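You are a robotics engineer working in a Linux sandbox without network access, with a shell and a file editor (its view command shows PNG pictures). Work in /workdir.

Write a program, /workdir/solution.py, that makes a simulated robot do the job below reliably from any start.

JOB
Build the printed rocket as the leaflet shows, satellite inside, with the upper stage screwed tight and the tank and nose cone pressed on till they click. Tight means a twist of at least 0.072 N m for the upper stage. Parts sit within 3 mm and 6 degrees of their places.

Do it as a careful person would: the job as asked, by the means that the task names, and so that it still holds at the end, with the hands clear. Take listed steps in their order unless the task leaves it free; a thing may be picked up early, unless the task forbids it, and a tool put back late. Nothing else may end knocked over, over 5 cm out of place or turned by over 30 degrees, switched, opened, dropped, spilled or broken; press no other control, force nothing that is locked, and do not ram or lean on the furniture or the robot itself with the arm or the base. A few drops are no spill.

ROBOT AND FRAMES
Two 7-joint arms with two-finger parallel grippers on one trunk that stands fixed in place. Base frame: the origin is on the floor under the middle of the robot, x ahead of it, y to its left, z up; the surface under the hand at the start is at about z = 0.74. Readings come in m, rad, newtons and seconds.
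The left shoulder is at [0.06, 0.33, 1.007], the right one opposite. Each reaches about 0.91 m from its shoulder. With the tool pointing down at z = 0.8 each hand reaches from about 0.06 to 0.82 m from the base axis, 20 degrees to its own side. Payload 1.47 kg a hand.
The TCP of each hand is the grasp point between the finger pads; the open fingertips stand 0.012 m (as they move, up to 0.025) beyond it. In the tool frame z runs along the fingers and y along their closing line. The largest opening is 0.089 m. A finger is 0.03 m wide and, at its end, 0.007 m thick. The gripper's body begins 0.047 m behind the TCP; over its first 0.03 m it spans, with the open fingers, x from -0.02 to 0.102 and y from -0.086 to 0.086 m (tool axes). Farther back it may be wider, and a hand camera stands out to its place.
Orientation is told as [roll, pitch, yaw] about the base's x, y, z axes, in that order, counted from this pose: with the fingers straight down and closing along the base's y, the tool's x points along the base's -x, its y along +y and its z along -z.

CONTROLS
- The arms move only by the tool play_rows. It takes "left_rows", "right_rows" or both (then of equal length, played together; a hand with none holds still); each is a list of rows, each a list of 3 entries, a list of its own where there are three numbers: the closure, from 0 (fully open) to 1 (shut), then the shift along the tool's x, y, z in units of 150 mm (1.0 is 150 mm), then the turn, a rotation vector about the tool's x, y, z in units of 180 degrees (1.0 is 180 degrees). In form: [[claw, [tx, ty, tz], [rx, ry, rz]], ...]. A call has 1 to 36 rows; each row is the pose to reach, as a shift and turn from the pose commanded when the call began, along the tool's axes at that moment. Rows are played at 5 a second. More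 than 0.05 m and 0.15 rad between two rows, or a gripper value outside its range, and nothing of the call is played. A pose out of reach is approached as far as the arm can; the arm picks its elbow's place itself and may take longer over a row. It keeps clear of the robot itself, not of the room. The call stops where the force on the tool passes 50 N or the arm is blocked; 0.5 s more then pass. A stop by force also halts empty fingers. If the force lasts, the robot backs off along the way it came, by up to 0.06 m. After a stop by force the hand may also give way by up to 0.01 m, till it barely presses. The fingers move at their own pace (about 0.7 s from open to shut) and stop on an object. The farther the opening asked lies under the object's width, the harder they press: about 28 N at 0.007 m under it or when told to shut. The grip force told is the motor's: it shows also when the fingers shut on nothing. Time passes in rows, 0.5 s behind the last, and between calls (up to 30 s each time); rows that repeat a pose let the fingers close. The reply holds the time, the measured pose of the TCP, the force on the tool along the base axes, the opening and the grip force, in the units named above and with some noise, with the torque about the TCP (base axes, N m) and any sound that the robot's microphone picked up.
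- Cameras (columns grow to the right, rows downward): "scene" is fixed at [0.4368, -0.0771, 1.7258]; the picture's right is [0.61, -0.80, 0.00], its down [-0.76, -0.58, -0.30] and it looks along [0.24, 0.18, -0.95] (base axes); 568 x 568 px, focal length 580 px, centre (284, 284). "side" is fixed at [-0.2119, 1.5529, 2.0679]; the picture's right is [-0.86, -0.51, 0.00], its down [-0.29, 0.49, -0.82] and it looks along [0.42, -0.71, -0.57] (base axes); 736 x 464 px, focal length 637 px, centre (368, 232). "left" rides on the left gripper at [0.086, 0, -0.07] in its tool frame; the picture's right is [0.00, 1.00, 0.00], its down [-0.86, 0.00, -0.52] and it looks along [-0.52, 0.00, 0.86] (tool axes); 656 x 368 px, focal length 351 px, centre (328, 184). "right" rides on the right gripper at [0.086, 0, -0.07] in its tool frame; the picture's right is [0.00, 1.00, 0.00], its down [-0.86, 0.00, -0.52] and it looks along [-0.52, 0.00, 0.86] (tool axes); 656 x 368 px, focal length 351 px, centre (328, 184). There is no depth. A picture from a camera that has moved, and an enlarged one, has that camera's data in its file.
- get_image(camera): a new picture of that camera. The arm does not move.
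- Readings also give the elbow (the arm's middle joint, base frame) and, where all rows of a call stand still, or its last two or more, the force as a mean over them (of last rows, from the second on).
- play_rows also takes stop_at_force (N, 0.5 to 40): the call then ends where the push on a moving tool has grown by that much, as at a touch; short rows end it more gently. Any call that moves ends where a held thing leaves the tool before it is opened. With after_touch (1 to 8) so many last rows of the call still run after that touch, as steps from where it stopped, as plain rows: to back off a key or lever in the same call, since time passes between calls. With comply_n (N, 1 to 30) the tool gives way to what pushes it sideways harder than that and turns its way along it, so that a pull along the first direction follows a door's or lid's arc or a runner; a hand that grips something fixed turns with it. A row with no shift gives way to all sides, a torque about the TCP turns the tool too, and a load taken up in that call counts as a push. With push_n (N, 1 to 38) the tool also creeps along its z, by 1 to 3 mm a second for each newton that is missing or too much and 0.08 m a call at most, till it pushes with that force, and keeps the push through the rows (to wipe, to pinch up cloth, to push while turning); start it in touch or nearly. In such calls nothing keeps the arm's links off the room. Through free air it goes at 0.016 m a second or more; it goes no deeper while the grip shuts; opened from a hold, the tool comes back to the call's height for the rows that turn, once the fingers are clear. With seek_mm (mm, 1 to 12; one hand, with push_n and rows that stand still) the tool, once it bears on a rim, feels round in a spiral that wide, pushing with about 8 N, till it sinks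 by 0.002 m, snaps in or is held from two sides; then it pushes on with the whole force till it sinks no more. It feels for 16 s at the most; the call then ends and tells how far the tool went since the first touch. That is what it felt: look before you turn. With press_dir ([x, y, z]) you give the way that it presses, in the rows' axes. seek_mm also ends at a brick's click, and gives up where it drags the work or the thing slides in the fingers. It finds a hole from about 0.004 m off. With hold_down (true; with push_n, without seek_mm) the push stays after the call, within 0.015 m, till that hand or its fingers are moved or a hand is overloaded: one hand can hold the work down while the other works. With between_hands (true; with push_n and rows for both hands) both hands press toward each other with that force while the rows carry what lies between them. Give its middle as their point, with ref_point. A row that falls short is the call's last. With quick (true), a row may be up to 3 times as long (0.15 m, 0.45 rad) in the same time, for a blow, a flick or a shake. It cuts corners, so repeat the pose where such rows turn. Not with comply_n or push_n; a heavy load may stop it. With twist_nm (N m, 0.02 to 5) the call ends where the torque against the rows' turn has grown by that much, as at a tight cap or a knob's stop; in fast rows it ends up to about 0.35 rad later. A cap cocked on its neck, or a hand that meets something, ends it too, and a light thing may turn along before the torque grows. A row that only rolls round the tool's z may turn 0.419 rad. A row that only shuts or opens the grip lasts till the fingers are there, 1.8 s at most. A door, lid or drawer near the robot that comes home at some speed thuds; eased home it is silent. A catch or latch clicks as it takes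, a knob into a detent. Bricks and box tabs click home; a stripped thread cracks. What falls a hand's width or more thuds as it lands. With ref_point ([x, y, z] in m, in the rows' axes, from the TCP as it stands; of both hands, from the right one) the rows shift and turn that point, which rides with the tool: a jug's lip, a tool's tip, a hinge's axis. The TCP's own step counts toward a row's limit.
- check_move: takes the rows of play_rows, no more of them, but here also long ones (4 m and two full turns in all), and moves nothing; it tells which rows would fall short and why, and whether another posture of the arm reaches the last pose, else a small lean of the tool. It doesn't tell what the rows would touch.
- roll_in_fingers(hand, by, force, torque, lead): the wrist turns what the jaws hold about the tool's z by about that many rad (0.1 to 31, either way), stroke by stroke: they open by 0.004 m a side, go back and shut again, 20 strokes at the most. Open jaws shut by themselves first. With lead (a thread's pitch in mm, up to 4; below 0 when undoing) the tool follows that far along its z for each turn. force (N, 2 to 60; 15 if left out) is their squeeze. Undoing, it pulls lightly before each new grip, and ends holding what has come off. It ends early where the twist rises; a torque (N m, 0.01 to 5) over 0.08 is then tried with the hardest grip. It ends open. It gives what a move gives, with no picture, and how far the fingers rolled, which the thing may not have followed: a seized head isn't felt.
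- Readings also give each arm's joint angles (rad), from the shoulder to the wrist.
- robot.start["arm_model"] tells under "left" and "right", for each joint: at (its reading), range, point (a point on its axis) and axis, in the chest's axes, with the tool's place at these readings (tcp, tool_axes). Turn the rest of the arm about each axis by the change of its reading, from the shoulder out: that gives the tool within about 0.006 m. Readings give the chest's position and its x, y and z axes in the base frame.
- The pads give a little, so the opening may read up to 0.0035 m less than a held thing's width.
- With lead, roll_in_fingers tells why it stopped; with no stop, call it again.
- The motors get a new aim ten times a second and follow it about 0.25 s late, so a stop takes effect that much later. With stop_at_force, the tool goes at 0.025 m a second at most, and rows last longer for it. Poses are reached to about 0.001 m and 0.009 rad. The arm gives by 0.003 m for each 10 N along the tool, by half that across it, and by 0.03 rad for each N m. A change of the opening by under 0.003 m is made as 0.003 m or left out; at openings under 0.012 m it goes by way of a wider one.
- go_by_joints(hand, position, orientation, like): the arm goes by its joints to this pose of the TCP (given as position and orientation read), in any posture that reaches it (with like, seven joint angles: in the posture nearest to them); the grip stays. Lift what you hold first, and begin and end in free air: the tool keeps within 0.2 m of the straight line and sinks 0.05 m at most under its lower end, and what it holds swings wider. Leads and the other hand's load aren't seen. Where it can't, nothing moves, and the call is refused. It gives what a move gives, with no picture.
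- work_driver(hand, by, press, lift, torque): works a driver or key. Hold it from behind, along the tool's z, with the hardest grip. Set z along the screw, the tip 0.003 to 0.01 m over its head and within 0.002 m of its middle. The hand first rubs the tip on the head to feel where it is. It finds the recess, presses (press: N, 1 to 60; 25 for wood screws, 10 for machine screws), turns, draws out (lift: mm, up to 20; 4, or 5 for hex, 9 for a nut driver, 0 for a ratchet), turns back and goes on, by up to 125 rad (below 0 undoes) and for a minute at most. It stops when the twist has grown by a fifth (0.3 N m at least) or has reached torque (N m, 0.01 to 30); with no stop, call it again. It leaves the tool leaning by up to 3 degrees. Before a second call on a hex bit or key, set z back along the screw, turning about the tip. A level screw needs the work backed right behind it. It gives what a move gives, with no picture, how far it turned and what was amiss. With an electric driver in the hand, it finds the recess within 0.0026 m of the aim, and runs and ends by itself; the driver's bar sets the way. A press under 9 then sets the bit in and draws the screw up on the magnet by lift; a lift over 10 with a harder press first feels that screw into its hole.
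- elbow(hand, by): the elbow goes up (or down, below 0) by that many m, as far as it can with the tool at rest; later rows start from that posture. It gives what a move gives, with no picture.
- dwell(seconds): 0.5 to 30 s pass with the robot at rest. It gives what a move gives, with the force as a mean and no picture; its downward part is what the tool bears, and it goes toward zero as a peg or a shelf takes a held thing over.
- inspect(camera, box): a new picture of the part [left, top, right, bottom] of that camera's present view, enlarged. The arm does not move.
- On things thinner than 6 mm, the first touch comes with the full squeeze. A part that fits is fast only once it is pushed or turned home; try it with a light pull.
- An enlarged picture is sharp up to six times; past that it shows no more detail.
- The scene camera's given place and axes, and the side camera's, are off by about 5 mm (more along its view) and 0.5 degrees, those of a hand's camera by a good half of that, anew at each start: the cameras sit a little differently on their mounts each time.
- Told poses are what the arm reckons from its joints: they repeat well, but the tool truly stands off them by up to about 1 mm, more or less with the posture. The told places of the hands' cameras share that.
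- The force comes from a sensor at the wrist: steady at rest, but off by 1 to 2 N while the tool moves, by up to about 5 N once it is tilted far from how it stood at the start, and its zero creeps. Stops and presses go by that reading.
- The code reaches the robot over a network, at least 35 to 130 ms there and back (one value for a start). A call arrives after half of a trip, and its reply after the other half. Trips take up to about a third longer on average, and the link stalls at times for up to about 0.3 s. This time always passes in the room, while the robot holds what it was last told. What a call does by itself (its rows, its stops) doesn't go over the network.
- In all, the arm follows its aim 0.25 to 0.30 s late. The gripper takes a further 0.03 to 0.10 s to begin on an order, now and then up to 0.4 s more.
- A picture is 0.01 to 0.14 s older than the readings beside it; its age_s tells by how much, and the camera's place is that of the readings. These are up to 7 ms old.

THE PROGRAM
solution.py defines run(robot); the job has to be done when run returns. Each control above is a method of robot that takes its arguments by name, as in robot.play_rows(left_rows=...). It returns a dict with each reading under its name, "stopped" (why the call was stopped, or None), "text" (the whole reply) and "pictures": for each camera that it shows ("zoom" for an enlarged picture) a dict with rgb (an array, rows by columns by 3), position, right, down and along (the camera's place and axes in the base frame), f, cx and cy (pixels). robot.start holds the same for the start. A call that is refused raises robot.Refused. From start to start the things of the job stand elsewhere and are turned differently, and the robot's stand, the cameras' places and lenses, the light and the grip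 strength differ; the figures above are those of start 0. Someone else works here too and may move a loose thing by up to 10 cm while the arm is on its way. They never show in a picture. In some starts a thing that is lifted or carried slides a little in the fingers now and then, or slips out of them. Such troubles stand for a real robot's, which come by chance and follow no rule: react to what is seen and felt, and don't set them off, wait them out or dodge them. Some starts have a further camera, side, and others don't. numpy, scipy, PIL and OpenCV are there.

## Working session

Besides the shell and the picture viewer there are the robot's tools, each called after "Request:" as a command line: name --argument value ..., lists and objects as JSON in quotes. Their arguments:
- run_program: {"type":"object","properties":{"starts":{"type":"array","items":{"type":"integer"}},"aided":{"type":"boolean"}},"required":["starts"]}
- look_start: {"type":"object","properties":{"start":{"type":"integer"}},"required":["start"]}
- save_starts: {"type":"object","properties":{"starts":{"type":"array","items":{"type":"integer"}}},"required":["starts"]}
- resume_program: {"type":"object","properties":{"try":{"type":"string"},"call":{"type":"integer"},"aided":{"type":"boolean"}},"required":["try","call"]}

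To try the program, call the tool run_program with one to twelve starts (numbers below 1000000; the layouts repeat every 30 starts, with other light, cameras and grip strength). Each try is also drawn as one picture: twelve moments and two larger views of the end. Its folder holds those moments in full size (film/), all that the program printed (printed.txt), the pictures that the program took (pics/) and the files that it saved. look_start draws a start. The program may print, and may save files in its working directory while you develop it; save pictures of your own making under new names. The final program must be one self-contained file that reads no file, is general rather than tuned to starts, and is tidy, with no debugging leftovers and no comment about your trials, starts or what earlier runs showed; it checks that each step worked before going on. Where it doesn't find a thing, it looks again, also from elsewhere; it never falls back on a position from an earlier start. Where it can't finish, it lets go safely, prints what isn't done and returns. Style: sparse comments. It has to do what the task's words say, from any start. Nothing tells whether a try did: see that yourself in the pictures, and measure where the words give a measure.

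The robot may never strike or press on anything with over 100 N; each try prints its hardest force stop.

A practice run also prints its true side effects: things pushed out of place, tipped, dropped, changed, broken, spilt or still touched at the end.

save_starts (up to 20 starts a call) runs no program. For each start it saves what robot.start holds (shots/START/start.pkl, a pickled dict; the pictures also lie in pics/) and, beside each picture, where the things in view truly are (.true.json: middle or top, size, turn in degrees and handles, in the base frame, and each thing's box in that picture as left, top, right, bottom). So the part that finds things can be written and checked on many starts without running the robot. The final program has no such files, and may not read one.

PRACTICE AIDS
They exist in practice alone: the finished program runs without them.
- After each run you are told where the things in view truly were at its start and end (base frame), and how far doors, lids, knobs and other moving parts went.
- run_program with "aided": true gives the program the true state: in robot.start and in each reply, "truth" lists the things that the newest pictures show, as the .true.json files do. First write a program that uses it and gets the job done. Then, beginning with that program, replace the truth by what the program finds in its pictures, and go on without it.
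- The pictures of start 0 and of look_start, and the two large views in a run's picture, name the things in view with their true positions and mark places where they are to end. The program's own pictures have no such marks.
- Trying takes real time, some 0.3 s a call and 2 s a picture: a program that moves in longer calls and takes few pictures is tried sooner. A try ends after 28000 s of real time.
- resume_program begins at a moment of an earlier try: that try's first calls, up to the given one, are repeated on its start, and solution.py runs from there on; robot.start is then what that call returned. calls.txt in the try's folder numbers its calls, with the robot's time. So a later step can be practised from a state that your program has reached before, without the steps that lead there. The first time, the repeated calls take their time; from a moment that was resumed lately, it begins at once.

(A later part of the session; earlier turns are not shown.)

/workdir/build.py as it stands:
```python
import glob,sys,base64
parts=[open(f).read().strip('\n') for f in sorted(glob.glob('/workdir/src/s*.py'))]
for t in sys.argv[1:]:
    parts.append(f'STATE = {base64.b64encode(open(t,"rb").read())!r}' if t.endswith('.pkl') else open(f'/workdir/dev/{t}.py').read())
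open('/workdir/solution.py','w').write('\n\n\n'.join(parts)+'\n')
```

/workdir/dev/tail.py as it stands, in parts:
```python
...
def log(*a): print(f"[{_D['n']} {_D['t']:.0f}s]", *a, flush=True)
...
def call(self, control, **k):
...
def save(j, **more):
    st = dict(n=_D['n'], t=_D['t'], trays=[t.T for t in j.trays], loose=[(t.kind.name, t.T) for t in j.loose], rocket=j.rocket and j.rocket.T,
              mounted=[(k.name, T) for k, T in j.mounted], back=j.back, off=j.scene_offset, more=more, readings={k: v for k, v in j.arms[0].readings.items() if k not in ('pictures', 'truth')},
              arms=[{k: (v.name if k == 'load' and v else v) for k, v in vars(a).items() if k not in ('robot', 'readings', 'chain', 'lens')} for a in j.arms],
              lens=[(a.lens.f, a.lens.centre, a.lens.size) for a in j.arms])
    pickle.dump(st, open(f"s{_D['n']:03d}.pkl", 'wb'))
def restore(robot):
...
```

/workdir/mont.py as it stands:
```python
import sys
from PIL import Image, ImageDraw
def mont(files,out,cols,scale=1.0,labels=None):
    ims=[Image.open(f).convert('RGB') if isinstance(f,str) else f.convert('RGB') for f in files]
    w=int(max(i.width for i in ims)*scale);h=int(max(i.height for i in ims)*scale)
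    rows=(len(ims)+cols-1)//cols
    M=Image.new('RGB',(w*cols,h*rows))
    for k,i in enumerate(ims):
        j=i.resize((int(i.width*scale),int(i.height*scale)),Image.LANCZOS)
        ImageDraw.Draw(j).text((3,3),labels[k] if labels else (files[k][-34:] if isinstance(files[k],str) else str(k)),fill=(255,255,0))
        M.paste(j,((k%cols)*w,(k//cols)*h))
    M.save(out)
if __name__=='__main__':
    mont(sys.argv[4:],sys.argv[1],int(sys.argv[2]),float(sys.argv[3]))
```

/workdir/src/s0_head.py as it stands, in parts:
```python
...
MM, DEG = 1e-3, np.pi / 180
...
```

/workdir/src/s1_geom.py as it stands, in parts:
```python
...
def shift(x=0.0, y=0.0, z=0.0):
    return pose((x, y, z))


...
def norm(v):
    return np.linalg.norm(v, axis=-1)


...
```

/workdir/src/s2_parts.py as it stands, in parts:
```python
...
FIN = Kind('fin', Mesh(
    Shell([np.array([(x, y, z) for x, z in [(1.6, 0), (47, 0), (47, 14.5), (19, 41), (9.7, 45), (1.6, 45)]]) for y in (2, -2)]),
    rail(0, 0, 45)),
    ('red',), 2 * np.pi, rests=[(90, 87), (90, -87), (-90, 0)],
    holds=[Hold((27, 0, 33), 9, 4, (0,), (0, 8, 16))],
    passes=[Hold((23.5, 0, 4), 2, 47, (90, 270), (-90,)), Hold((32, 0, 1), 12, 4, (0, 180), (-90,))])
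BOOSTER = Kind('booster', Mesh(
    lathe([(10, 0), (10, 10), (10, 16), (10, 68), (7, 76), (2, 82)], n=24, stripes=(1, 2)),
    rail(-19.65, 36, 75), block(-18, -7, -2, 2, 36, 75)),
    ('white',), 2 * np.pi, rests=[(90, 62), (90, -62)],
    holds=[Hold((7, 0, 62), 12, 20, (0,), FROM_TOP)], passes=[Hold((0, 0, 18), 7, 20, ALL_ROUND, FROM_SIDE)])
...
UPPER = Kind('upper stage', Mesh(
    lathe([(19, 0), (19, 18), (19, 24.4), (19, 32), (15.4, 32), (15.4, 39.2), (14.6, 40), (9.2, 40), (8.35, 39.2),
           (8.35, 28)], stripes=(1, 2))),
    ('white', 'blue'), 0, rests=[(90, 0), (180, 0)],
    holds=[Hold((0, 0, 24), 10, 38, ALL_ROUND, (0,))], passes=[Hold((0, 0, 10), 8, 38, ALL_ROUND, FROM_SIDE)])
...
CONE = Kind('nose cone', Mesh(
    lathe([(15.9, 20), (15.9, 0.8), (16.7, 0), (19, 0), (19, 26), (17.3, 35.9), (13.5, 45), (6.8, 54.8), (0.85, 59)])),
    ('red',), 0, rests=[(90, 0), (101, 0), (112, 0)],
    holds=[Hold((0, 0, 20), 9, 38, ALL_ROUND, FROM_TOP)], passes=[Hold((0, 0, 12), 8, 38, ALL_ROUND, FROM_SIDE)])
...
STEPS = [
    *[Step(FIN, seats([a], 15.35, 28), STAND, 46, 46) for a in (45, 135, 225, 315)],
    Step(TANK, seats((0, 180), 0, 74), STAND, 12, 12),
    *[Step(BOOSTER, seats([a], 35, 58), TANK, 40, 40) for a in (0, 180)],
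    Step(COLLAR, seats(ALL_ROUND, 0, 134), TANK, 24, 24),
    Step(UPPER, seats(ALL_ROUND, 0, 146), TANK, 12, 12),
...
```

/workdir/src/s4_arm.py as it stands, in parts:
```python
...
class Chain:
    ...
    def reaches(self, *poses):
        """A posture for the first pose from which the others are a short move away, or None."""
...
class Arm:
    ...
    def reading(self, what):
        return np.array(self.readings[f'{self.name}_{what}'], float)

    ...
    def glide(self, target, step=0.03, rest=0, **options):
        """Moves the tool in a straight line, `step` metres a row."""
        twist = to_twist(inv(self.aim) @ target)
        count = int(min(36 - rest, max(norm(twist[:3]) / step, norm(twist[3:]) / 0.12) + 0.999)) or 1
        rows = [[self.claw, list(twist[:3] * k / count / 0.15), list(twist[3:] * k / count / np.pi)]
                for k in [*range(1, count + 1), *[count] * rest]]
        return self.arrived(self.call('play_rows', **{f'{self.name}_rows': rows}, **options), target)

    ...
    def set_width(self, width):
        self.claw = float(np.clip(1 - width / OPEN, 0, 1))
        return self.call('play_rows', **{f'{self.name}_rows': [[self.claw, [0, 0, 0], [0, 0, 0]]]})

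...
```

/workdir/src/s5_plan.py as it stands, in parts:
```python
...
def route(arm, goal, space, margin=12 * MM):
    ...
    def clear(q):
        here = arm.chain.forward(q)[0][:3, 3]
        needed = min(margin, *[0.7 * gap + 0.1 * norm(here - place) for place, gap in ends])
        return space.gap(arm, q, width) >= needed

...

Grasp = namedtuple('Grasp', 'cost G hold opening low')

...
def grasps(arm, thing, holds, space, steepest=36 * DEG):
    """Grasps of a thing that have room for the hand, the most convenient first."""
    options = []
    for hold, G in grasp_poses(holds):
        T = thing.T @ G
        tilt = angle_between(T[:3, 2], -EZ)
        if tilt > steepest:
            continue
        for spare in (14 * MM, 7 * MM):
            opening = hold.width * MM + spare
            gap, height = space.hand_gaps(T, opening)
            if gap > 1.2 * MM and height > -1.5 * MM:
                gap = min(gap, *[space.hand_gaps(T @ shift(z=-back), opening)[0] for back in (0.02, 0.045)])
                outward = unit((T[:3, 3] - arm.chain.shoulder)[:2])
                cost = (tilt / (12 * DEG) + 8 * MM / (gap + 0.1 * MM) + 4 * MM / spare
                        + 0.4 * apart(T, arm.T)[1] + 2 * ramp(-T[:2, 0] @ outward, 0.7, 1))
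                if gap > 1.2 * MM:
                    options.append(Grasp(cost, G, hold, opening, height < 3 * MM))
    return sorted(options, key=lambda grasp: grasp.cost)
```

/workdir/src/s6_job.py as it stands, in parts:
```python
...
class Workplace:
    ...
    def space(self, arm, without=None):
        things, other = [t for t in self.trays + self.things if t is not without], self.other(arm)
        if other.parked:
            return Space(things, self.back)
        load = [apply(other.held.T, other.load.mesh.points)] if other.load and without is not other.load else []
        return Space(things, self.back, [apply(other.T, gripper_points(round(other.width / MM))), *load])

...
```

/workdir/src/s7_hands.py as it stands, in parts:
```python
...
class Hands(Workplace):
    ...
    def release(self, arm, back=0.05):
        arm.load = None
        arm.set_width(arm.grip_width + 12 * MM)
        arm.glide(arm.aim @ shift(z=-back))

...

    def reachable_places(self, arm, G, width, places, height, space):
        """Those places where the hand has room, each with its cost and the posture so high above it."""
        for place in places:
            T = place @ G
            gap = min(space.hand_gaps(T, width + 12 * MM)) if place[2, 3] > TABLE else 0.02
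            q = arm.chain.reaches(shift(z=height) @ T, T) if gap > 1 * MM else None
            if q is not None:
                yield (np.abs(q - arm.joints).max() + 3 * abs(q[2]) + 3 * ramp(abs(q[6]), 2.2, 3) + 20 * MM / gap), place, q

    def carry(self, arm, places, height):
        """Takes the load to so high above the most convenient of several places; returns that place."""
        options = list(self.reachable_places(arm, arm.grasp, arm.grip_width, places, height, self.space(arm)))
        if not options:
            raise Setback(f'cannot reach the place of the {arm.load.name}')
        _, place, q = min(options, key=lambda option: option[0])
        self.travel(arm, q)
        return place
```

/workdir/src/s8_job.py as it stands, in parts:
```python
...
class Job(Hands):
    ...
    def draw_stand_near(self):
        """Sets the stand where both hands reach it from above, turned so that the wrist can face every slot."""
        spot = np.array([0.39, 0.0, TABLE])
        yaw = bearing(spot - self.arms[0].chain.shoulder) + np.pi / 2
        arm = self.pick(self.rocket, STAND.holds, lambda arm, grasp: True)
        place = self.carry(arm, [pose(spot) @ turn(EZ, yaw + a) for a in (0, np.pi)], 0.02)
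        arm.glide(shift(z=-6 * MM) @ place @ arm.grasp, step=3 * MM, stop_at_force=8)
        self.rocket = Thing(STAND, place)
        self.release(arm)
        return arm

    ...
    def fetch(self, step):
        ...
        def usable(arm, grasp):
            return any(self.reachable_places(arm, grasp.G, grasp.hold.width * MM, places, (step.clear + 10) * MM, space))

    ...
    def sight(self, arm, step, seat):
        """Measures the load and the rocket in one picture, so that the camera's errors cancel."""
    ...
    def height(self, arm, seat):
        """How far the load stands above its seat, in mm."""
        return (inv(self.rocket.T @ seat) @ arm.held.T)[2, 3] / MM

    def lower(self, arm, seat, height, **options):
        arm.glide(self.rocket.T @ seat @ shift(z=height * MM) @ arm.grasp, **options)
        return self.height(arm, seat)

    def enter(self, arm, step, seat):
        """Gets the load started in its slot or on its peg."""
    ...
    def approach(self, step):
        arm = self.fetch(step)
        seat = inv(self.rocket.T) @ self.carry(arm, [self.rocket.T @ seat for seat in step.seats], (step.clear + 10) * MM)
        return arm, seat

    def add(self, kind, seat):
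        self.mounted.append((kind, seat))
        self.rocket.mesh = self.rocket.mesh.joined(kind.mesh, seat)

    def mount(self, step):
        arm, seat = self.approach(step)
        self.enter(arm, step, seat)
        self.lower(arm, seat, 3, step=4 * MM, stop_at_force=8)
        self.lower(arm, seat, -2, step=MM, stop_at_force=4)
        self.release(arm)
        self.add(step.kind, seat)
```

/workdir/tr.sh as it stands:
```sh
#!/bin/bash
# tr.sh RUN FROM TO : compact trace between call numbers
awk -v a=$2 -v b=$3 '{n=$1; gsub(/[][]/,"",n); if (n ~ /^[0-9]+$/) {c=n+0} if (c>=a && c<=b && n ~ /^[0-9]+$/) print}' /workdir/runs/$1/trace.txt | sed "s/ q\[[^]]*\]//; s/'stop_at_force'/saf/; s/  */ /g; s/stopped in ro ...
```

```bash
cd /workdir; python3 - <<'EOF'
import re
def sub(f,a,b,c=1):
    s=open(f).read(); assert a in s,(f,a); open(f,'w').write(s.replace(a,b))
sub('src/s5_plan.py',"0.1 * norm(here - place) for","0.1 * norm((here - place)[:2]) for")
sub('src/s5_plan.py',"'cost G hold opening low'","'cost G hold opening'")
sub('src/s5_plan.py',"Grasp(cost, G, hold, opening, height < 3 * MM)","Grasp(cost, G, hold, opening)")
sub('src/s7_hands.py','''places, height, space):
        """Those places where the hand has room, each with its cost and the posture so high above it."""''','''places, hover, space):
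        """Those places where the hand has room, each with its cost and the posture that hovers over it."""''')
sub('src/s7_hands.py',"arm.chain.reaches(shift(z=height) @ T, T) if gap","arm.chain.reaches(place @ hover @ G, T) if gap")
sub('src/s7_hands.py','''places, height):
        """Takes the load to so high above the most''','''places, hover):
        """Lets the load hover over the most''')
sub('src/s7_hands.py',"places, height, self.space(arm)))","places, hover, self.space(arm)))")
sub('src/s8_job.py',"for a in (0, np.pi)], 0.02)","for a in (0, np.pi)], shift(z=0.02))")
sub('src/s8_job.py',"places, (step.clear + 10) * MM, space))","places, hover_over(step), space))")
sub('src/s8_job.py',"for seat in step.seats], (step.clear + 10) * MM)","for seat in step.seats], hover_over(step))")
open('src/s2_parts.py','a').write('''

def hover_over(step):
    """Where a part waits before it goes in, seen from its seat."""
    return shift(x=6 * MM * (step.kind in (FIN, BOOSTER)), z=(step.clear + 10) * MM)
''')
EOF
cat > dev/x3.py <<'EOF'
def run(robot):
    j, m = restore(robot)
    for step in STEPS[6:8]:
        j.mount(step); save(j)
    step = STEPS[8]
    arm, seat = j.approach(step); save(j, seat=seat)
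    j.sight(arm, step, seat)
    j.lower(arm, seat, 16, step=3 * MM, stop_at_force=3)
    log(j.lower(arm, seat, 2, step=MM, stop_at_force=3)); save(j, seat=seat)
    for k in range(4):
        r = arm.call('roll_in_fingers', hand=arm.name, by=2 * np.pi, force=15, torque=0.06, lead=3); arm.aim = arm.T
        log(j.height(arm, seat), arm.reading('ft_force'), arm.reading('moment'), arm.width)
        save(j, seat=seat)
EOF
python3 build.py runs/015_start3/s139.pkl tail x3
```

```text
(no output)
```

Request:
resume_program --try "015_start3" --call 139

```text
start 3: the program ran to its end; ended at 401 s after 49 calls; force stops 0; side effects: none; picture: runs/016_start3/film.png
truly, at the start (base frame, m): rocket stand middle [0.714, 0.037, 0.783], turned 179.0 degrees; rocket fin middle [0.613, 0.317, 0.766], turned -90.0 degrees; rocket fin middle [0.697, 0.317, 0.766], turned -90.0 degrees; rocket fin middle [0.613, 0.227, 0.766], turned -90.0 degrees; rocket fin middle [0.697, 0.227, 0.766], turned -90.0 degrees; rocket booster middle [0.75, 0.32, 0.785], turned 0.0 degrees; rocket booster middle [0.75, 0.23, 0.785], turned 0.0 degrees; rocket collar middle [0.739, -0.212, 0.75], turned -90.0 degrees; model satellite middle [0.589, -0.163, 0.756], turned -90.0 degrees; fuel tank middle [0.735, -0.116, 0.786], turned -85.0 degrees; upper stage middle [0.641, -0.131, 0.764], turned 6.0 degrees; nose cone middle [0.653, -0.216, 0.773], turned -90.0 degrees; rocket section tray middle [0.673, -0.164, 0.747], turned -90.0 degrees
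truly, at the end (base frame, m): rocket stand middle [0.388, -0.002, 0.783], turned -135.0 degrees; rocket fin middle [0.35, -0.002, 0.79], turned 180.0 degrees; rocket fin middle [0.388, -0.04, 0.79], turned -90.0 degrees; rocket fin middle [0.388, 0.037, 0.79], turned 90.0 degrees; rocket fin middle [0.427, -0.002, 0.79], turned 0.0 degrees; rocket booster middle [0.367, -0.023, 0.839], turned -136.0 degrees; rocket booster middle [0.41, 0.019, 0.839], turned 44.0 degrees; rocket collar middle [0.388, -0.001, 0.88], turned 3.0 degrees; model satellite middle [0.589, -0.163, 0.756], turned -90.0 degrees; fuel tank middle [0.388, -0.002, 0.856], turned 44.0 degrees; upper stage middle [0.388, -0.002, 0.906], turned 57.0 degrees; nose cone middle [0.653, -0.216, 0.773], turned -90.0 degrees; rocket section tray middle [0.673, -0.164, 0.747], turned -90.0 degrees; fin tray middle [0.673, 0.275, 0.748], turned -90.0 degrees
[184 331s] 6.054479635536736
[185 350s]     roll_in_fingers  ['fingers rolled: 6.283', 'strokes: 3']
[185 350s] 3.3568561370157513 [-0.1  0.1  0.2] [ 0.   -0.02  0.01] 0.0558
[186 377s]     roll_in_fingers  ['fingers rolled: 6.283', 'strokes: 3']
[186 377s] -0.037059110001291806 [ 0.  -0.1  0.3] [ 0.03 -0.03  0.02] 0.0558
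[187 389s]     roll_in_fingers the twist at the wrist rose to the torque asked for ['fingers rolled: 0.017', 'strokes: 2', 'stopped: the twist at the wrist rose to the torque asked for']
[187 389s] 0.06317767300201282 [ 0.2 -0.1  0.3] [0.03 0.   0.01] 0.0558
[188 401s]     roll_in_fingers the twist at the wrist rose to the torque asked for ['fingers rolled: 0.0', 'strokes: 2', 'stopped: the twist at the wrist rose to the torque asked for']
[188 401s] 0.2631986035311895 [0.2 0.2 0.6] [-0.03  0.01  0.01] 0.0558
```

```bash
cd /workdir; ./tr.sh 016_start3 139 200 250; cat runs/016_start3/printed.txt | tail -30; ls runs/016_start3
```

```text
 140 252.5 l play [417.8 28.1 924. ][-0.4 -0.2 44.3] w34.7 F[-0.1 0.2 -0.3] 
 141 254.8 l go_b [759.3 319.9 870. ][ 0.1 -0.2 0.8] w34.7 F[ 0.4 0.4 -0.1] 
[142] refind booster 0.70 moved [ 0.01 1.28 -0.69] 0.4 [752.7 320.2 744.6][ 0. -0.2 0.2]
 143 258.1 l play {saf: 5} [759.2 319.8 819.7][ 0. -0.2 0.2] w34.7 F[ 0.1 0.2 -0.2] 
 144 259.0 l play [759.2 319.8 819.7][ 0. -0.2 0.2] w19.9 F[ 0. 0.2 -0.2] 
 145 260.0 l play [758.9 319.3 840.1][ 0. -0.1 0.2] w19.9 F[ 0. -0.1 -0.7] 
 146 267.4 l go_b [ 354.4 -35. 1000. ][ 0.1 0. -135.4] w19.9 F[-0.1 0. -0.4] 
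 147 268.4 l go_b [354.4 -35.2 923.5][ 0.1 0. -135.4] w19.9 F[ 0.1 0.3 -0.4] 
[148] load booster 0.77 slid [-1.19 -0.06 -0.05] [-0.42 0.01 0.11]
[148] sight [0.77 0.78] rocket moved [0.5 0.4 0.3][ 0.1 -0.2 0.5] load at [ 7.3 0.4 50. ][ 0.5 -0.1 -0.7]
 149 270.7 l play {saf: 3} [359.2 -29.7 917.1][ -0.4 -0.1 -134.7] w19.9 F[ 0. 0.1 -0.6] 
[149] lower 44 [ 0.2 -0.8 43.6][ 0. -0.2 -0. ] F [ 0. 0.1 -0.6]
 150 273.1 l play {saf: 3} [359.6 -30.2 908.5][ -0.4 -0.1 -134.7] w19.9 F[ 0.1 0. -0.4] 
[150] lower 35 [ 0.2 -0.2 35. ][ 0. -0.2 -0. ] F [ 0.1 0. -0.4]
 151 275.4 l play {saf: 8} [359.8 -30.6 876.5][ -0.5 0.4 -134.7] w19.9 F[-0.1 0.2 -0.3] 
[151] lower 3 [-0.2 0.1 3.1][-0.1 0.3 -0. ] F [-0.1 0.2 -0.3]
 152 277.1 l play {saf: 4} [359.9 -30.7 873.6][ -0.5 0.4 -134.7] w19.9 F[ 0. 0.5 -0.1] STOP 6 
[152] lower -2 [-0.2 0.2 0.2][-0.1 0.3 -0. ] F [ 0. 0.5 -0.1]
 153 278.1 l play [359.9 -30.7 873.6][ -0.5 0.4 -134.7] w31.6 F[-0.1 0.2 -0.3] 
 154 279.1 l play [360.4 -30.3 923.6][ -0.4 0.4 -134.7] w31.6 F[-0.2 0.1 -0.5] 
 155 282.0 l play [360.2 -30.5 944.3][ -0.4 0.4 -134.7] w31.6 F[-0.1 -0.2 -0.3] 
 156 284.4 l go_b [ 329.6 549.7 1019.6][ 0. 0. -68.7] w31.6 F[ 0. -0.1 -0.4] 
 157 285.2 r play [ 329.7 -550. 1020. ][ 0.1 0. 68.7] w59.7 F[-0.2 0. 0.1] 
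 158 288.4 r go_b [ 744.9 -213.8 810.8][ -0.4 -0.1 132.4] w59.7 F[-0.2 -0.1 0.4] 
[159] refind collar 0.78 moved [-6.25 -0.03 -2.37] 1.2 [ 738.8 -212.5 743. ][ 0.2 -0. 1.3]
[159] refind nose cone 0.91 moved [-11.89 3.43 0.45] 5.4 [ 648.5 -215.6 739.1][-0.8 -0.8 7.2]
 160 292.2 r play [ 738.5 -211.8 810.6][ 0.1 0. 131.4] w59.7 F[ 0.2 -0.1 0.3] 
 161 294.6 r play {saf: 5} [ 739.1 -212.3 767.4][ -0.3 -0.2 131.4] w59.7 F[0. 0.1 0.3] 
 162 296.1 r play [ 739.1 -212.5 767.3][ -0.3 -0.2 131.4] w46.0 F[-0.1 0. 0.3] 
 163 297.1 r play [ 739. -212.5 786.7][ -0.2 -0.2 131.4] w46.0 F[-0.1 0. -0.1] 
 164 299.0 r play [ 738.7 -211.5 845.7][ -0.3 -0.2 131.4] w46.0 F[-0.2 -0.2 0.6] 
 165 301.0 r go_b [387.6 -1. 933.8][ -0. 0.1 -134.4] w46.0 F[-0.1 0.1 0.2] 
[166] load collar 0.82 slid [-1.78 1.02 0.41] [ 0.19 -0.06 0. ]
[166] sight [0.82 0.71] rocket moved [-0.5 -1.6 -0.9][ 0. 0.2 -0.2] load at [-0.3 2.3 35.3][-0.1 -0.1 0.5]
 167 303.8 r play {saf: 3} [389.9 -0.8 925.5][ 0. -0.1 -135.1] w46.0 F[0.1 0. 0.2] 
[167] lower 28 [-0.4 0.1 27. ][ 0.1 0.1 -0.2] F [0.1 0. 0.2]
 168 306.4 r play {saf: 3} [390.1 -0.2 919.5][ 0. -0.1 -135.1] w46.0 F[-0.5 -0.5 0.6] STOP 9 
[168] lower 19 [ 0.2 -0.2 21. ][ 0.1 0.1 -0.2] F [-0.5 -0.5 0.6]
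 169 307.6 r play {saf: 8} [389.9 -0.1 918.2][ 0. -0.1 -135.1] w44.9 F[-0.9 -0.4 0.9] STOP 3 
[169] lower 3 [ 0.3 -0. 19.7][ 0.1 0.1 -0.2] F [-0.9 -0.4 0.9]
 170 308.8 r play {saf: 4} [389.9 -0.2 918.1][ 0. -0.1 -135.1] w44.9 F[-0.6 -0.1 0.3] STOP 3 
[170] lower -2 [ 0.2 -0. 19.6][ 0.1 0.1 -0.2] F [-0.6 -0.1 0.3]
 171 309.8 r play [389.9 -0.2 918.1][ 0. -0.1 -135.1] w58.1 F[-0.2 0.1 0.3] 
 172 310.8 r play [389.8 -0.1 968. ][ 0. 0. -135.1] w58.1 F[ 0.4 -0.1 0.2] 
 173 312.2 r play [390. 0. 967.6][ 0. -0.1 -135.1] w51.9 F[0.2 0. 0.3] 
 174 313.7 r go_b [ 642.2 -132.2 821.1][ -0.3 0. -133.4] w51.9 F[ 0.1 -0.2 0.3] 
[175] refind upper stage 0.69 moved [-0.33 -0.22 -0.03] 0.3 [ 641.5 -132.2 743.2][ 0. 0. -3.4]
[175] refind nose cone 0.74 moved [ 4.59 -5.75 0.33] 1.0 [ 653.1 -221.3 739.4][-0.8 -0.8 6.3]
[175] refind satellite 0.76 moved [-8.86 -2.82 -1.57] 5.1 [ 586.3 -168.2 740. ][-0.6 -0.1 0.1]
 176 317.6 r play {saf: 5} [ 641.4 -131.9 781.4][ -0.2 0.1 -133.3] w51.9 F[0. 0. 0.5] 
 177 318.7 r play [ 641.5 -132. 781.3][ -0.1 0.1 -133.3] w37.4 F[-0.1 0. 0.6] 
 178 319.7 r play [ 640.7 -132.2 801.5][ -0.2 0.1 -133.3] w37.4 F[-0.1 0. 0. ] 
 179 321.8 r go_b [ 641.1 -132.2 961.8][ -0.1 0.1 -133.3] w37.4 F[0.1 0.1 0.2] 
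 180 323.3 r go_b [388.8 -2.4 962. ][ 0. -0.1 -74.7] w37.4 F[0.1 0. 0. ] 
 181 324.1 r play [389.6 -1.7 945.7][ -0.3 0.4 -74.9] w37.4 F[-0.1 -0.2 0.2] 
[182] load upper stage 0.78 slid [-0.39 0.26 -0.43] [ 0.08 0.13 -0. ]
[182] sight [0.78 0.75] rocket moved [-0.3 -0.5 0.1][-0.2 0.2 0.3] load at [ 0.3 -0. 22.2][ 0.6 -0.3 -0.2]
 183 327.8 r play {saf: 3} [389.1 -1.8 939.7][ -0.3 -0.3 -74.8] w37.4 F[ 0.1 -0.1 0.1] 
[183] lower 16 [-0.3 -0. 16.2][ 0.1 0.1 -0.1] F [ 0.1 -0.1 0.1]
 184 330.7 r play {saf: 3} [388.9 -2.2 929.6][ -0.2 -0.2 -74.9] w37.4 F[-2. -2.1 1.4] STOP 12 the force on the tool change 
[184] lower 2 [-0.6 -0.1 6.1][ 0. -0. -0.2] F [-2. -2.1 1.4]
 185 349.7 r roll {'by': 6.283185307179586, 'force': 15, 'torque': 0.06, 'lead': 3} [389. -1.8 926.9][ 0.4 0.4 105.3] w55.8 F[-0.1 0.1 0.2] ['fingers rolled: 6.283', 'strokes: 3']
 186 377.3 r roll {'by': 6.283185307179586, 'force': 15, 'torque': 0.06, 'lead': 3} [388.4 -0.8 923.5][ 0.2 0.1 105.5] w55.8 F[ 0. -0.1 0.3] ['fingers rolled: 6.283', 'strokes: 3']
 187 389.2 r roll {'by': 6.283185307179586, 'force': 15, 'torque': 0.06, 'lead': 3} [388.4 -0.8 923.6][ 0.2 0.1 101.5] w55.8 F[ 0.2 -0.1 0.3] the twist at the wrist rose to the torque asked for ['fingers rolled: 0.017', 'strokes: 2', 'stopped: the tw
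 188 401.0 r roll {'by': 6.283185307179586, 'force': 15, 'torque': 0.06, 'lead': 3} [388.4 -0.8 923.8][ 0.2 0.1 101.1] w55.8 F[0.2 0.2 0.6] the twist at the wrist rose to the torque asked for ['fingers rolled: 0.0', 'strokes: 2', 'stopped: the twist 
[184 331s] 6.054479635536736
[185 350s]     roll_in_fingers  ['fingers rolled: 6.283', 'strokes: 3']
[185 350s] 3.3568561370157513 [-0.1  0.1  0.2] [ 0.   -0.02  0.01] 0.0558
[186 377s]     roll_in_fingers  ['fingers rolled: 6.283', 'strokes: 3']
[186 377s] -0.037059110001291806 [ 0.  -0.1  0.3] [ 0.03 -0.03  0.02] 0.0558
[187 389s]     roll_in_fingers the twist at the wrist rose to the torque asked for ['fingers rolled: 0.017', 'strokes: 2', 'stopped: the twist at the wrist rose to the torque asked for']
[187 389s] 0.06317767300201282 [ 0.2 -0.1  0.3] [0.03 0.   0.01] 0.0558
[188 401s]     roll_in_fingers the twist at the wrist rose to the torque asked for ['fingers rolled: 0.0', 'strokes: 2', 'stopped: the twist at the wrist rose to the torque asked for']
[188 401s] 0.2631986035311895 [0.2 0.2 0.6] [-0.03  0.01  0.01] 0.0558
calls.txt
film
film.png
o142.png
o148.png
o159.png
o166.png
o175.png
o182.png
pics
printed.txt
s154.pkl
s172.pkl
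s181.pkl
s184.pkl
s185.pkl
s186.pkl
s187.pkl
s188.pkl
solution.py
trace.txt
v142.pkl
v148.pkl
v159.pkl
v166.pkl
v175.pkl
v182.pkl
```

View /workdir/runs/016_start3/film.png

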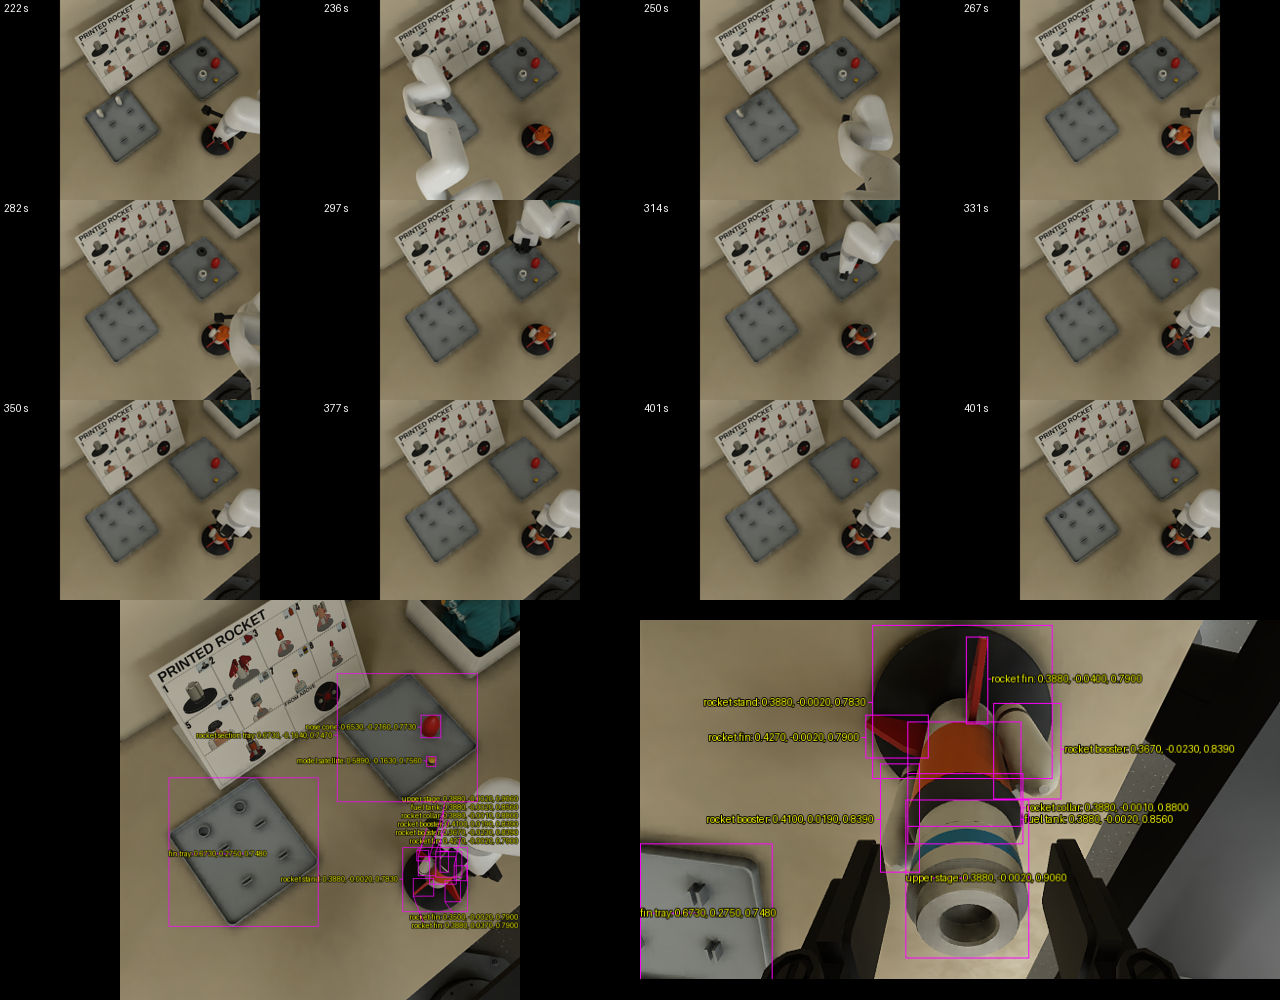

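```bash
cd /workdir; grep -E "^ +(152|168|169|170|184|185|187) " runs/016_start3/trace.txt | cut -c1-330; sed -n 166,172p runs/016_start3/calls.txt | cut -c1-400; python3 mont.py v/a.png 2 1 runs/016_start3/o159.png runs/016_start3/o166.png runs/016_start3/o175.png runs/016_start3/o182.png
```

```text
    152 277.1 l play {'stop_at_force': 4} [359.9 -30.7 873.6][  -0.5    0.4 -134.7] w19.9 F[ 0.   0.5 -0.1] q[ 0.63  0.13  0.26  2.18 -0.05  0.85  1.71] stopped in row 6 (left hand): the force on the tool changed  
    168 306.4 r play {'stop_at_force': 3} [390.1  -0.2 919.5][   0.    -0.1 -135.1] w46.0 F[-0.5 -0.5  0.6] q[ 0.74  0.04  0.04  2.13 -0.    0.97  0.  ] stopped in row 9 (right hand): the force on the tool changed 
    169 307.6 r play {'stop_at_force': 8} [389.9  -0.1 918.2][   0.    -0.1 -135.1] w44.9 F[-0.9 -0.4  0.9] q[ 0.74  0.04  0.04  2.13 -0.    0.96  0.  ] stopped in row 3 (right hand): the force on the tool changed 
    170 308.8 r play {'stop_at_force': 4} [389.9  -0.2 918.1][   0.    -0.1 -135.1] w44.9 F[-0.6 -0.1  0.3] q[ 0.74  0.04  0.04  2.13 -0.    0.96  0.  ] stopped in row 3 (right hand): the force on the tool changed 
    184 330.7 r play {'stop_at_force': 3} [388.9  -2.2 929.6][ -0.2  -0.2 -74.9] w37.4 F[-2.  -2.1  1.4] q[ 0.69  0.03  0.1   2.12 -0.01  1.   -1.05] stopped in row 12 (right hand): the force on the tool change 
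    185 349.7 r roll {'by': 6.283185307179586, 'force': 15, 'torque': 0.06, 'lead': 3} [389.   -1.8 926.9][  0.4   0.4 105.3] w55.8 F[-0.1  0.1  0.2] q[ 0.63  0.04  0.16  2.12 -0.01  1.    2.1 ]  ['fingers rolled: 6.283', 'strokes: 3']
    187 389.2 r roll {'by': 6.283185307179586, 'force': 15, 'torque': 0.06, 'lead': 3} [388.4  -0.8 923.6][  0.2   0.1 101.5] w55.8 F[ 0.2 -0.1  0.3] q[ 0.55  0.04  0.24  2.13 -0.01  0.98  2.16] the twist at the wrist rose to the torque asked for ['fingers rolled: 0.017', 'strokes: 2', 'stopped: the twist at the wrist rose to th
166 301.1 s inspect
167 303.8 s play_rows
168 306.4 s play_rows
169 307.6 s play_rows
170 308.8 s play_rows
171 309.8 s play_rows
172 310.8 s play_rows
```

View /workdir/v/a.png

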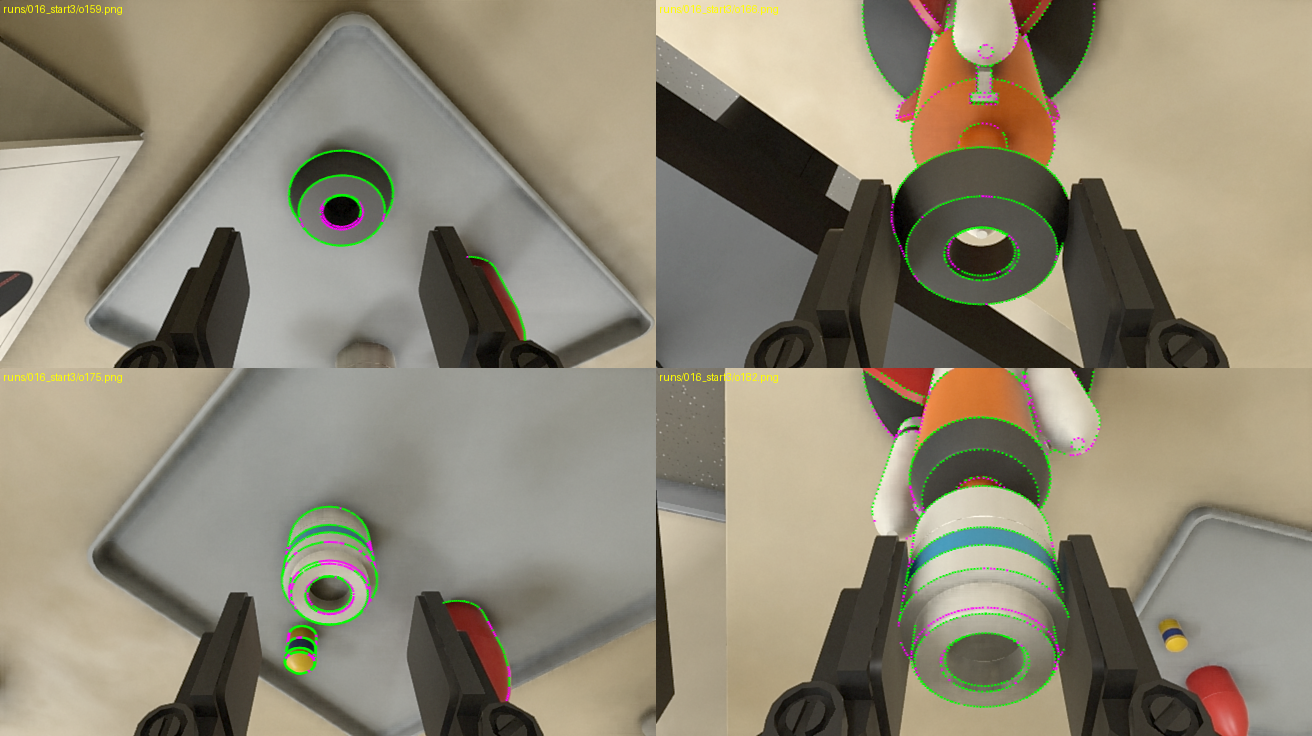

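```bash
cd /workdir; cat > dev/x3.py <<'EOF'
def run(robot):
    j, m = restore(robot)
    np.set_printoptions(precision=3)
    arm = j.arms[1]; seat = m['seat']
    r = arm.call('roll_in_fingers', hand=arm.name, by=2 * np.pi, force=15, torque=0.11, lead=3); arm.aim = arm.T
    print(r['text']); print({k: v for k, v in r.items() if k not in ('text', 'pictures') and not k.startswith('left')})
    save(j, seat=seat)
    arm.load = None
    arm.set_width(0)
    for k in range(22):
        r = arm.call('play_rows', right_rows=[[1, [0, 0, 0], [0, 0, 0.03 / np.pi]]] * 4)
        log(arm.reading('orientation')[2] / DEG, arm.reading('moment'), arm.reading('ft_force'))
EOF
python3 build.py runs/016_start3/s186.pkl tail x3
```

```text
(no output)
```

Request:
resume_program --try "016_start3" --call 186

```text
start 3: the program ran to its end; ended at 430 s after 24 calls; force stops 0; side effects: rk stage is still touched; picture: runs/017_start3/film.png
truly, at the start (base frame, m): rocket stand middle [0.714, 0.037, 0.783], turned 179.0 degrees; rocket fin middle [0.613, 0.317, 0.766], turned -90.0 degrees; rocket fin middle [0.697, 0.317, 0.766], turned -90.0 degrees; rocket fin middle [0.613, 0.227, 0.766], turned -90.0 degrees; rocket fin middle [0.697, 0.227, 0.766], turned -90.0 degrees; rocket booster middle [0.75, 0.32, 0.785], turned 0.0 degrees; rocket booster middle [0.75, 0.23, 0.785], turned 0.0 degrees; rocket collar middle [0.739, -0.212, 0.75], turned -90.0 degrees; model satellite middle [0.589, -0.163, 0.756], turned -90.0 degrees; fuel tank middle [0.735, -0.116, 0.786], turned -85.0 degrees; upper stage middle [0.641, -0.131, 0.764], turned 6.0 degrees; nose cone middle [0.653, -0.216, 0.773], turned -90.0 degrees; rocket section tray middle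 [0.673, -0.164, 0.747], turned -90.0 degrees
truly, at the end (base frame, m): rocket stand middle [0.388, -0.001, 0.783], turned -157.0 degrees; rocket fin middle [0.352, 0.013, 0.79], turned 158.0 degrees; rocket fin middle [0.373, -0.037, 0.79], turned -112.0 degrees; rocket fin middle [0.403, 0.035, 0.79], turned 68.0 degrees; rocket fin middle [0.424, -0.016, 0.79], turned -22.0 degrees; rocket booster middle [0.36, -0.012, 0.839], turned -160.0 degrees; rocket booster middle [0.416, 0.008, 0.839], turned 20.0 degrees; rocket collar middle [0.388, -0.001, 0.88], turned -24.0 degrees; model satellite middle [0.589, -0.163, 0.756], turned -90.0 degrees; fuel tank middle [0.388, -0.001, 0.856], turned 20.0 degrees; upper stage middle [0.388, -0.001, 0.906], turned 23.0 degrees; nose cone middle [0.653, -0.216, 0.773], turned -90.0 degrees; rocket section tray middle [0.673, -0.164, 0.747], turned -90.0 degrees; fin tray middle [0.673, 0.275, 0.748], turned -90.0 degrees

right_ft_force: [0.2, 0.0, 0.1]
right_mean force: [0.17, 0.06, 0.18]
right_moment: [0.02, 0.02, 0.02]
right_width: 0.0558
right_grip_force: 0.0
right_joint angles: [0.473, 0.04, 0.318, 2.124, -0.019, 0.988, -0.944]
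right_elbow: [0.1071, -0.2871, 1.298]
chest position: [-0.0001, -0.0002, 1.007]
chest axes: [[1.0, 0.0, 0.0], [0.0, 1.0, 0.0], [0.0, 0.0, 1.0]]
fingers rolled: 0.017
strokes: 2
stopped: the twist at the wrist rose to the torque asked for
{'stopped': 'the twist at the wrist rose to the torque asked for', 'time': 398.4, 'right_position': [0.3885, -0.001, 0.9235], 'right_orientation': [-0.005, -0.009, -1.396], 'right_ft_force': [0.2, 0.0, 0.1], 'right_mean force': [0.17, 0.06, 0.18], 'right_moment': [0.02, 0.02, 0.02], 'right_width': 0.0558, 'right_grip_force': 0.0, 'right_joint angles': [0.473, 0.04, 0.318, 2.124, -0.019, 0.988, -0.944], 'right_elbow': [0.1071, -0.2871, 1.298], 'chest position': [-0.0001, -0.0002, 1.007], 'chest axes': [[1.0, 0.0, 0.0], [0.0, 1.0, 0.0], [0.0, 0.0, 1.0]], 'fingers rolled': 0.017, 'strokes': 2}
[189 401s] -81.58919002662923 [0.02 0.   0.1 ] [ 0.4 -0.1  0.5]
[190 403s] -83.19347185299553 [0.   0.   0.14] [0.2 0.  0.3]
[191 404s] -84.912345238388 [0.   0.   0.15] [0.3 0.  0.4]
[192 405s] -86.40203550572814 [ 0.01 -0.06  0.3 ] [ 0.  -0.2  0.3]
[193 407s] -88.00631733209445 [ 0.05 -0.03  0.28] [-0.1 -0.2  0.2]
[194 408s] -89.61059915846076 [ 0.04 -0.04  0.26] [-0.4 -0.1  0.4]
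[195 410s] -91.27217676434013 [ 0.05 -0.02  0.34] [-0.1 -0.3  0.4]
[196 411s] -93.10564170875877 [ 0.09 -0.04  0.37] [-0.4 -0.1  0.3]
[197 412s] -94.59533197609892 [ 0.07 -0.04  0.32] [0.  0.3 0.4]
[198 414s] -96.77257159759604 [ 0.05 -0.05  0.27] [-1.1  2.1  0.5]
[199 415s] -98.31955764444926 [0.04 0.   0.28] [ 0.1 -0.5  0.2]
[200 416s] -99.92383947081557 [0.05 0.   0.35] [0.  0.3 0.4]
[201 418s] -101.81460019474729 [ 0.07 -0.02  0.31] [-0.1 -0.1  0.4]
[202 419s] -103.41888202111359 [ 0.02 -0.02  0.27] [ 0.  -0.4  0.3]
[203 420s] -105.02316384747989 [ 0.   -0.06  0.35] [-0.3  0.   0.2]
[204 422s] -106.91392457141161 [ 0.01 -0.05  0.39] [0.1 0.  0.2]
[205 423s] -108.69009373631717 [0.04 0.   0.29] [ 0.1 -0.3  0.3]
[206 425s] -110.29437556268347 [ 0.02 -0.02  0.39] [ 0.  -0.4  0. ]
[207 426s] -112.01324894807594 [ 0.04 -0.05  0.33] [ 0.  -0.3  0. ]
[208 427s] -113.7894181129815 [ 0.07 -0.02  0.35] [-0.1 -0.7  0.2]
[209 429s] -115.62288305740012 [ 0.08 -0.01  0.29] [-1.8  1.7  0.2]
[210 430s] -117.11257332474027 [ 0.05 -0.05  0.34] [ 0.8 -0.1  0.2]
```

```bash
cd /workdir
cat > dev/x3.py <<'EOF'
def run(robot):
    j, m = restore(robot)
    arm = j.arms[1]; seat = m['seat']
    arm.load = None
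    arm.glide(arm.aim @ shift(z=-0.04))
    j.add(UPPER, seat); save(j)
    j.mount(STEPS[9]); save(j)
    step = STEPS[10]
    arm, seat = j.approach(step); save(j, seat=seat)
    j.enter(arm, step, seat); save(j, seat=seat)
    for f in (4, 8, 8, 8, 8):
        log(j.lower(arm, seat, -8, step=MM, stop_at_force=f), arm.reading('ft_force'))
    j.release(arm)
    j.add(CONE, seat); save(j)
EOF
ls runs/017_start3; python3 build.py runs/017_start3/s187.pkl tail x3
```

```text
calls.txt
film
film.png
printed.txt
s187.pkl
solution.py
trace.txt
```

Request:
resume_program --try "017_start3" --call 187

```text
start 3: the program ran to its end; ended at 474 s after 45 calls; force stops 0; side effects: none; picture: runs/018_start3/film.png
truly, at the start (base frame, m): rocket stand middle [0.714, 0.037, 0.783], turned 179.0 degrees; rocket fin middle [0.613, 0.317, 0.766], turned -90.0 degrees; rocket fin middle [0.697, 0.317, 0.766], turned -90.0 degrees; rocket fin middle [0.613, 0.227, 0.766], turned -90.0 degrees; rocket fin middle [0.697, 0.227, 0.766], turned -90.0 degrees; rocket booster middle [0.75, 0.32, 0.785], turned 0.0 degrees; rocket booster middle [0.75, 0.23, 0.785], turned 0.0 degrees; rocket collar middle [0.739, -0.212, 0.75], turned -90.0 degrees; model satellite middle [0.589, -0.163, 0.756], turned -90.0 degrees; fuel tank middle [0.735, -0.116, 0.786], turned -85.0 degrees; upper stage middle [0.641, -0.131, 0.764], turned 6.0 degrees; nose cone middle [0.653, -0.216, 0.773], turned -90.0 degrees; rocket section tray middle [0.673, -0.164, 0.747], turned -90.0 degrees
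truly, at the end (base frame, m): rocket stand middle [0.388, -0.002, 0.783], turned -135.0 degrees; rocket fin middle [0.35, -0.002, 0.79], turned 180.0 degrees; rocket fin middle [0.388, 0.037, 0.79], turned 90.0 degrees; rocket fin middle [0.427, -0.002, 0.79], turned 0.0 degrees; rocket booster middle [0.367, -0.023, 0.839], turned -135.0 degrees; rocket booster middle [0.41, 0.019, 0.839], turned 45.0 degrees; rocket collar middle [0.388, -0.001, 0.88], turned 3.0 degrees; model satellite middle [0.388, -0.001, 0.93], turned -70.0 degrees; fuel tank middle [0.388, -0.002, 0.856], turned 45.0 degrees; upper stage middle [0.388, -0.002, 0.906], turned 57.0 degrees; nose cone middle [0.388, -0.001, 0.949], turned -47.0 degrees; rocket section tray middle [0.673, -0.164, 0.747], turned -90.0 degrees
[226 465s] 0.5081361597247813 [-0.2 -0.2  0.8]
[227 467s] 0.5090404833111295 [-0.2 -0.2  0.9]
[228 469s] 0.5090532839834294 [-0.1 -0.2  1. ]
[229 470s] 0.40843692115466457 [-0.1 -0.1  0.8]
[230 472s] 0.40852752337894316 [-0.1 -0.2  1. ]
```

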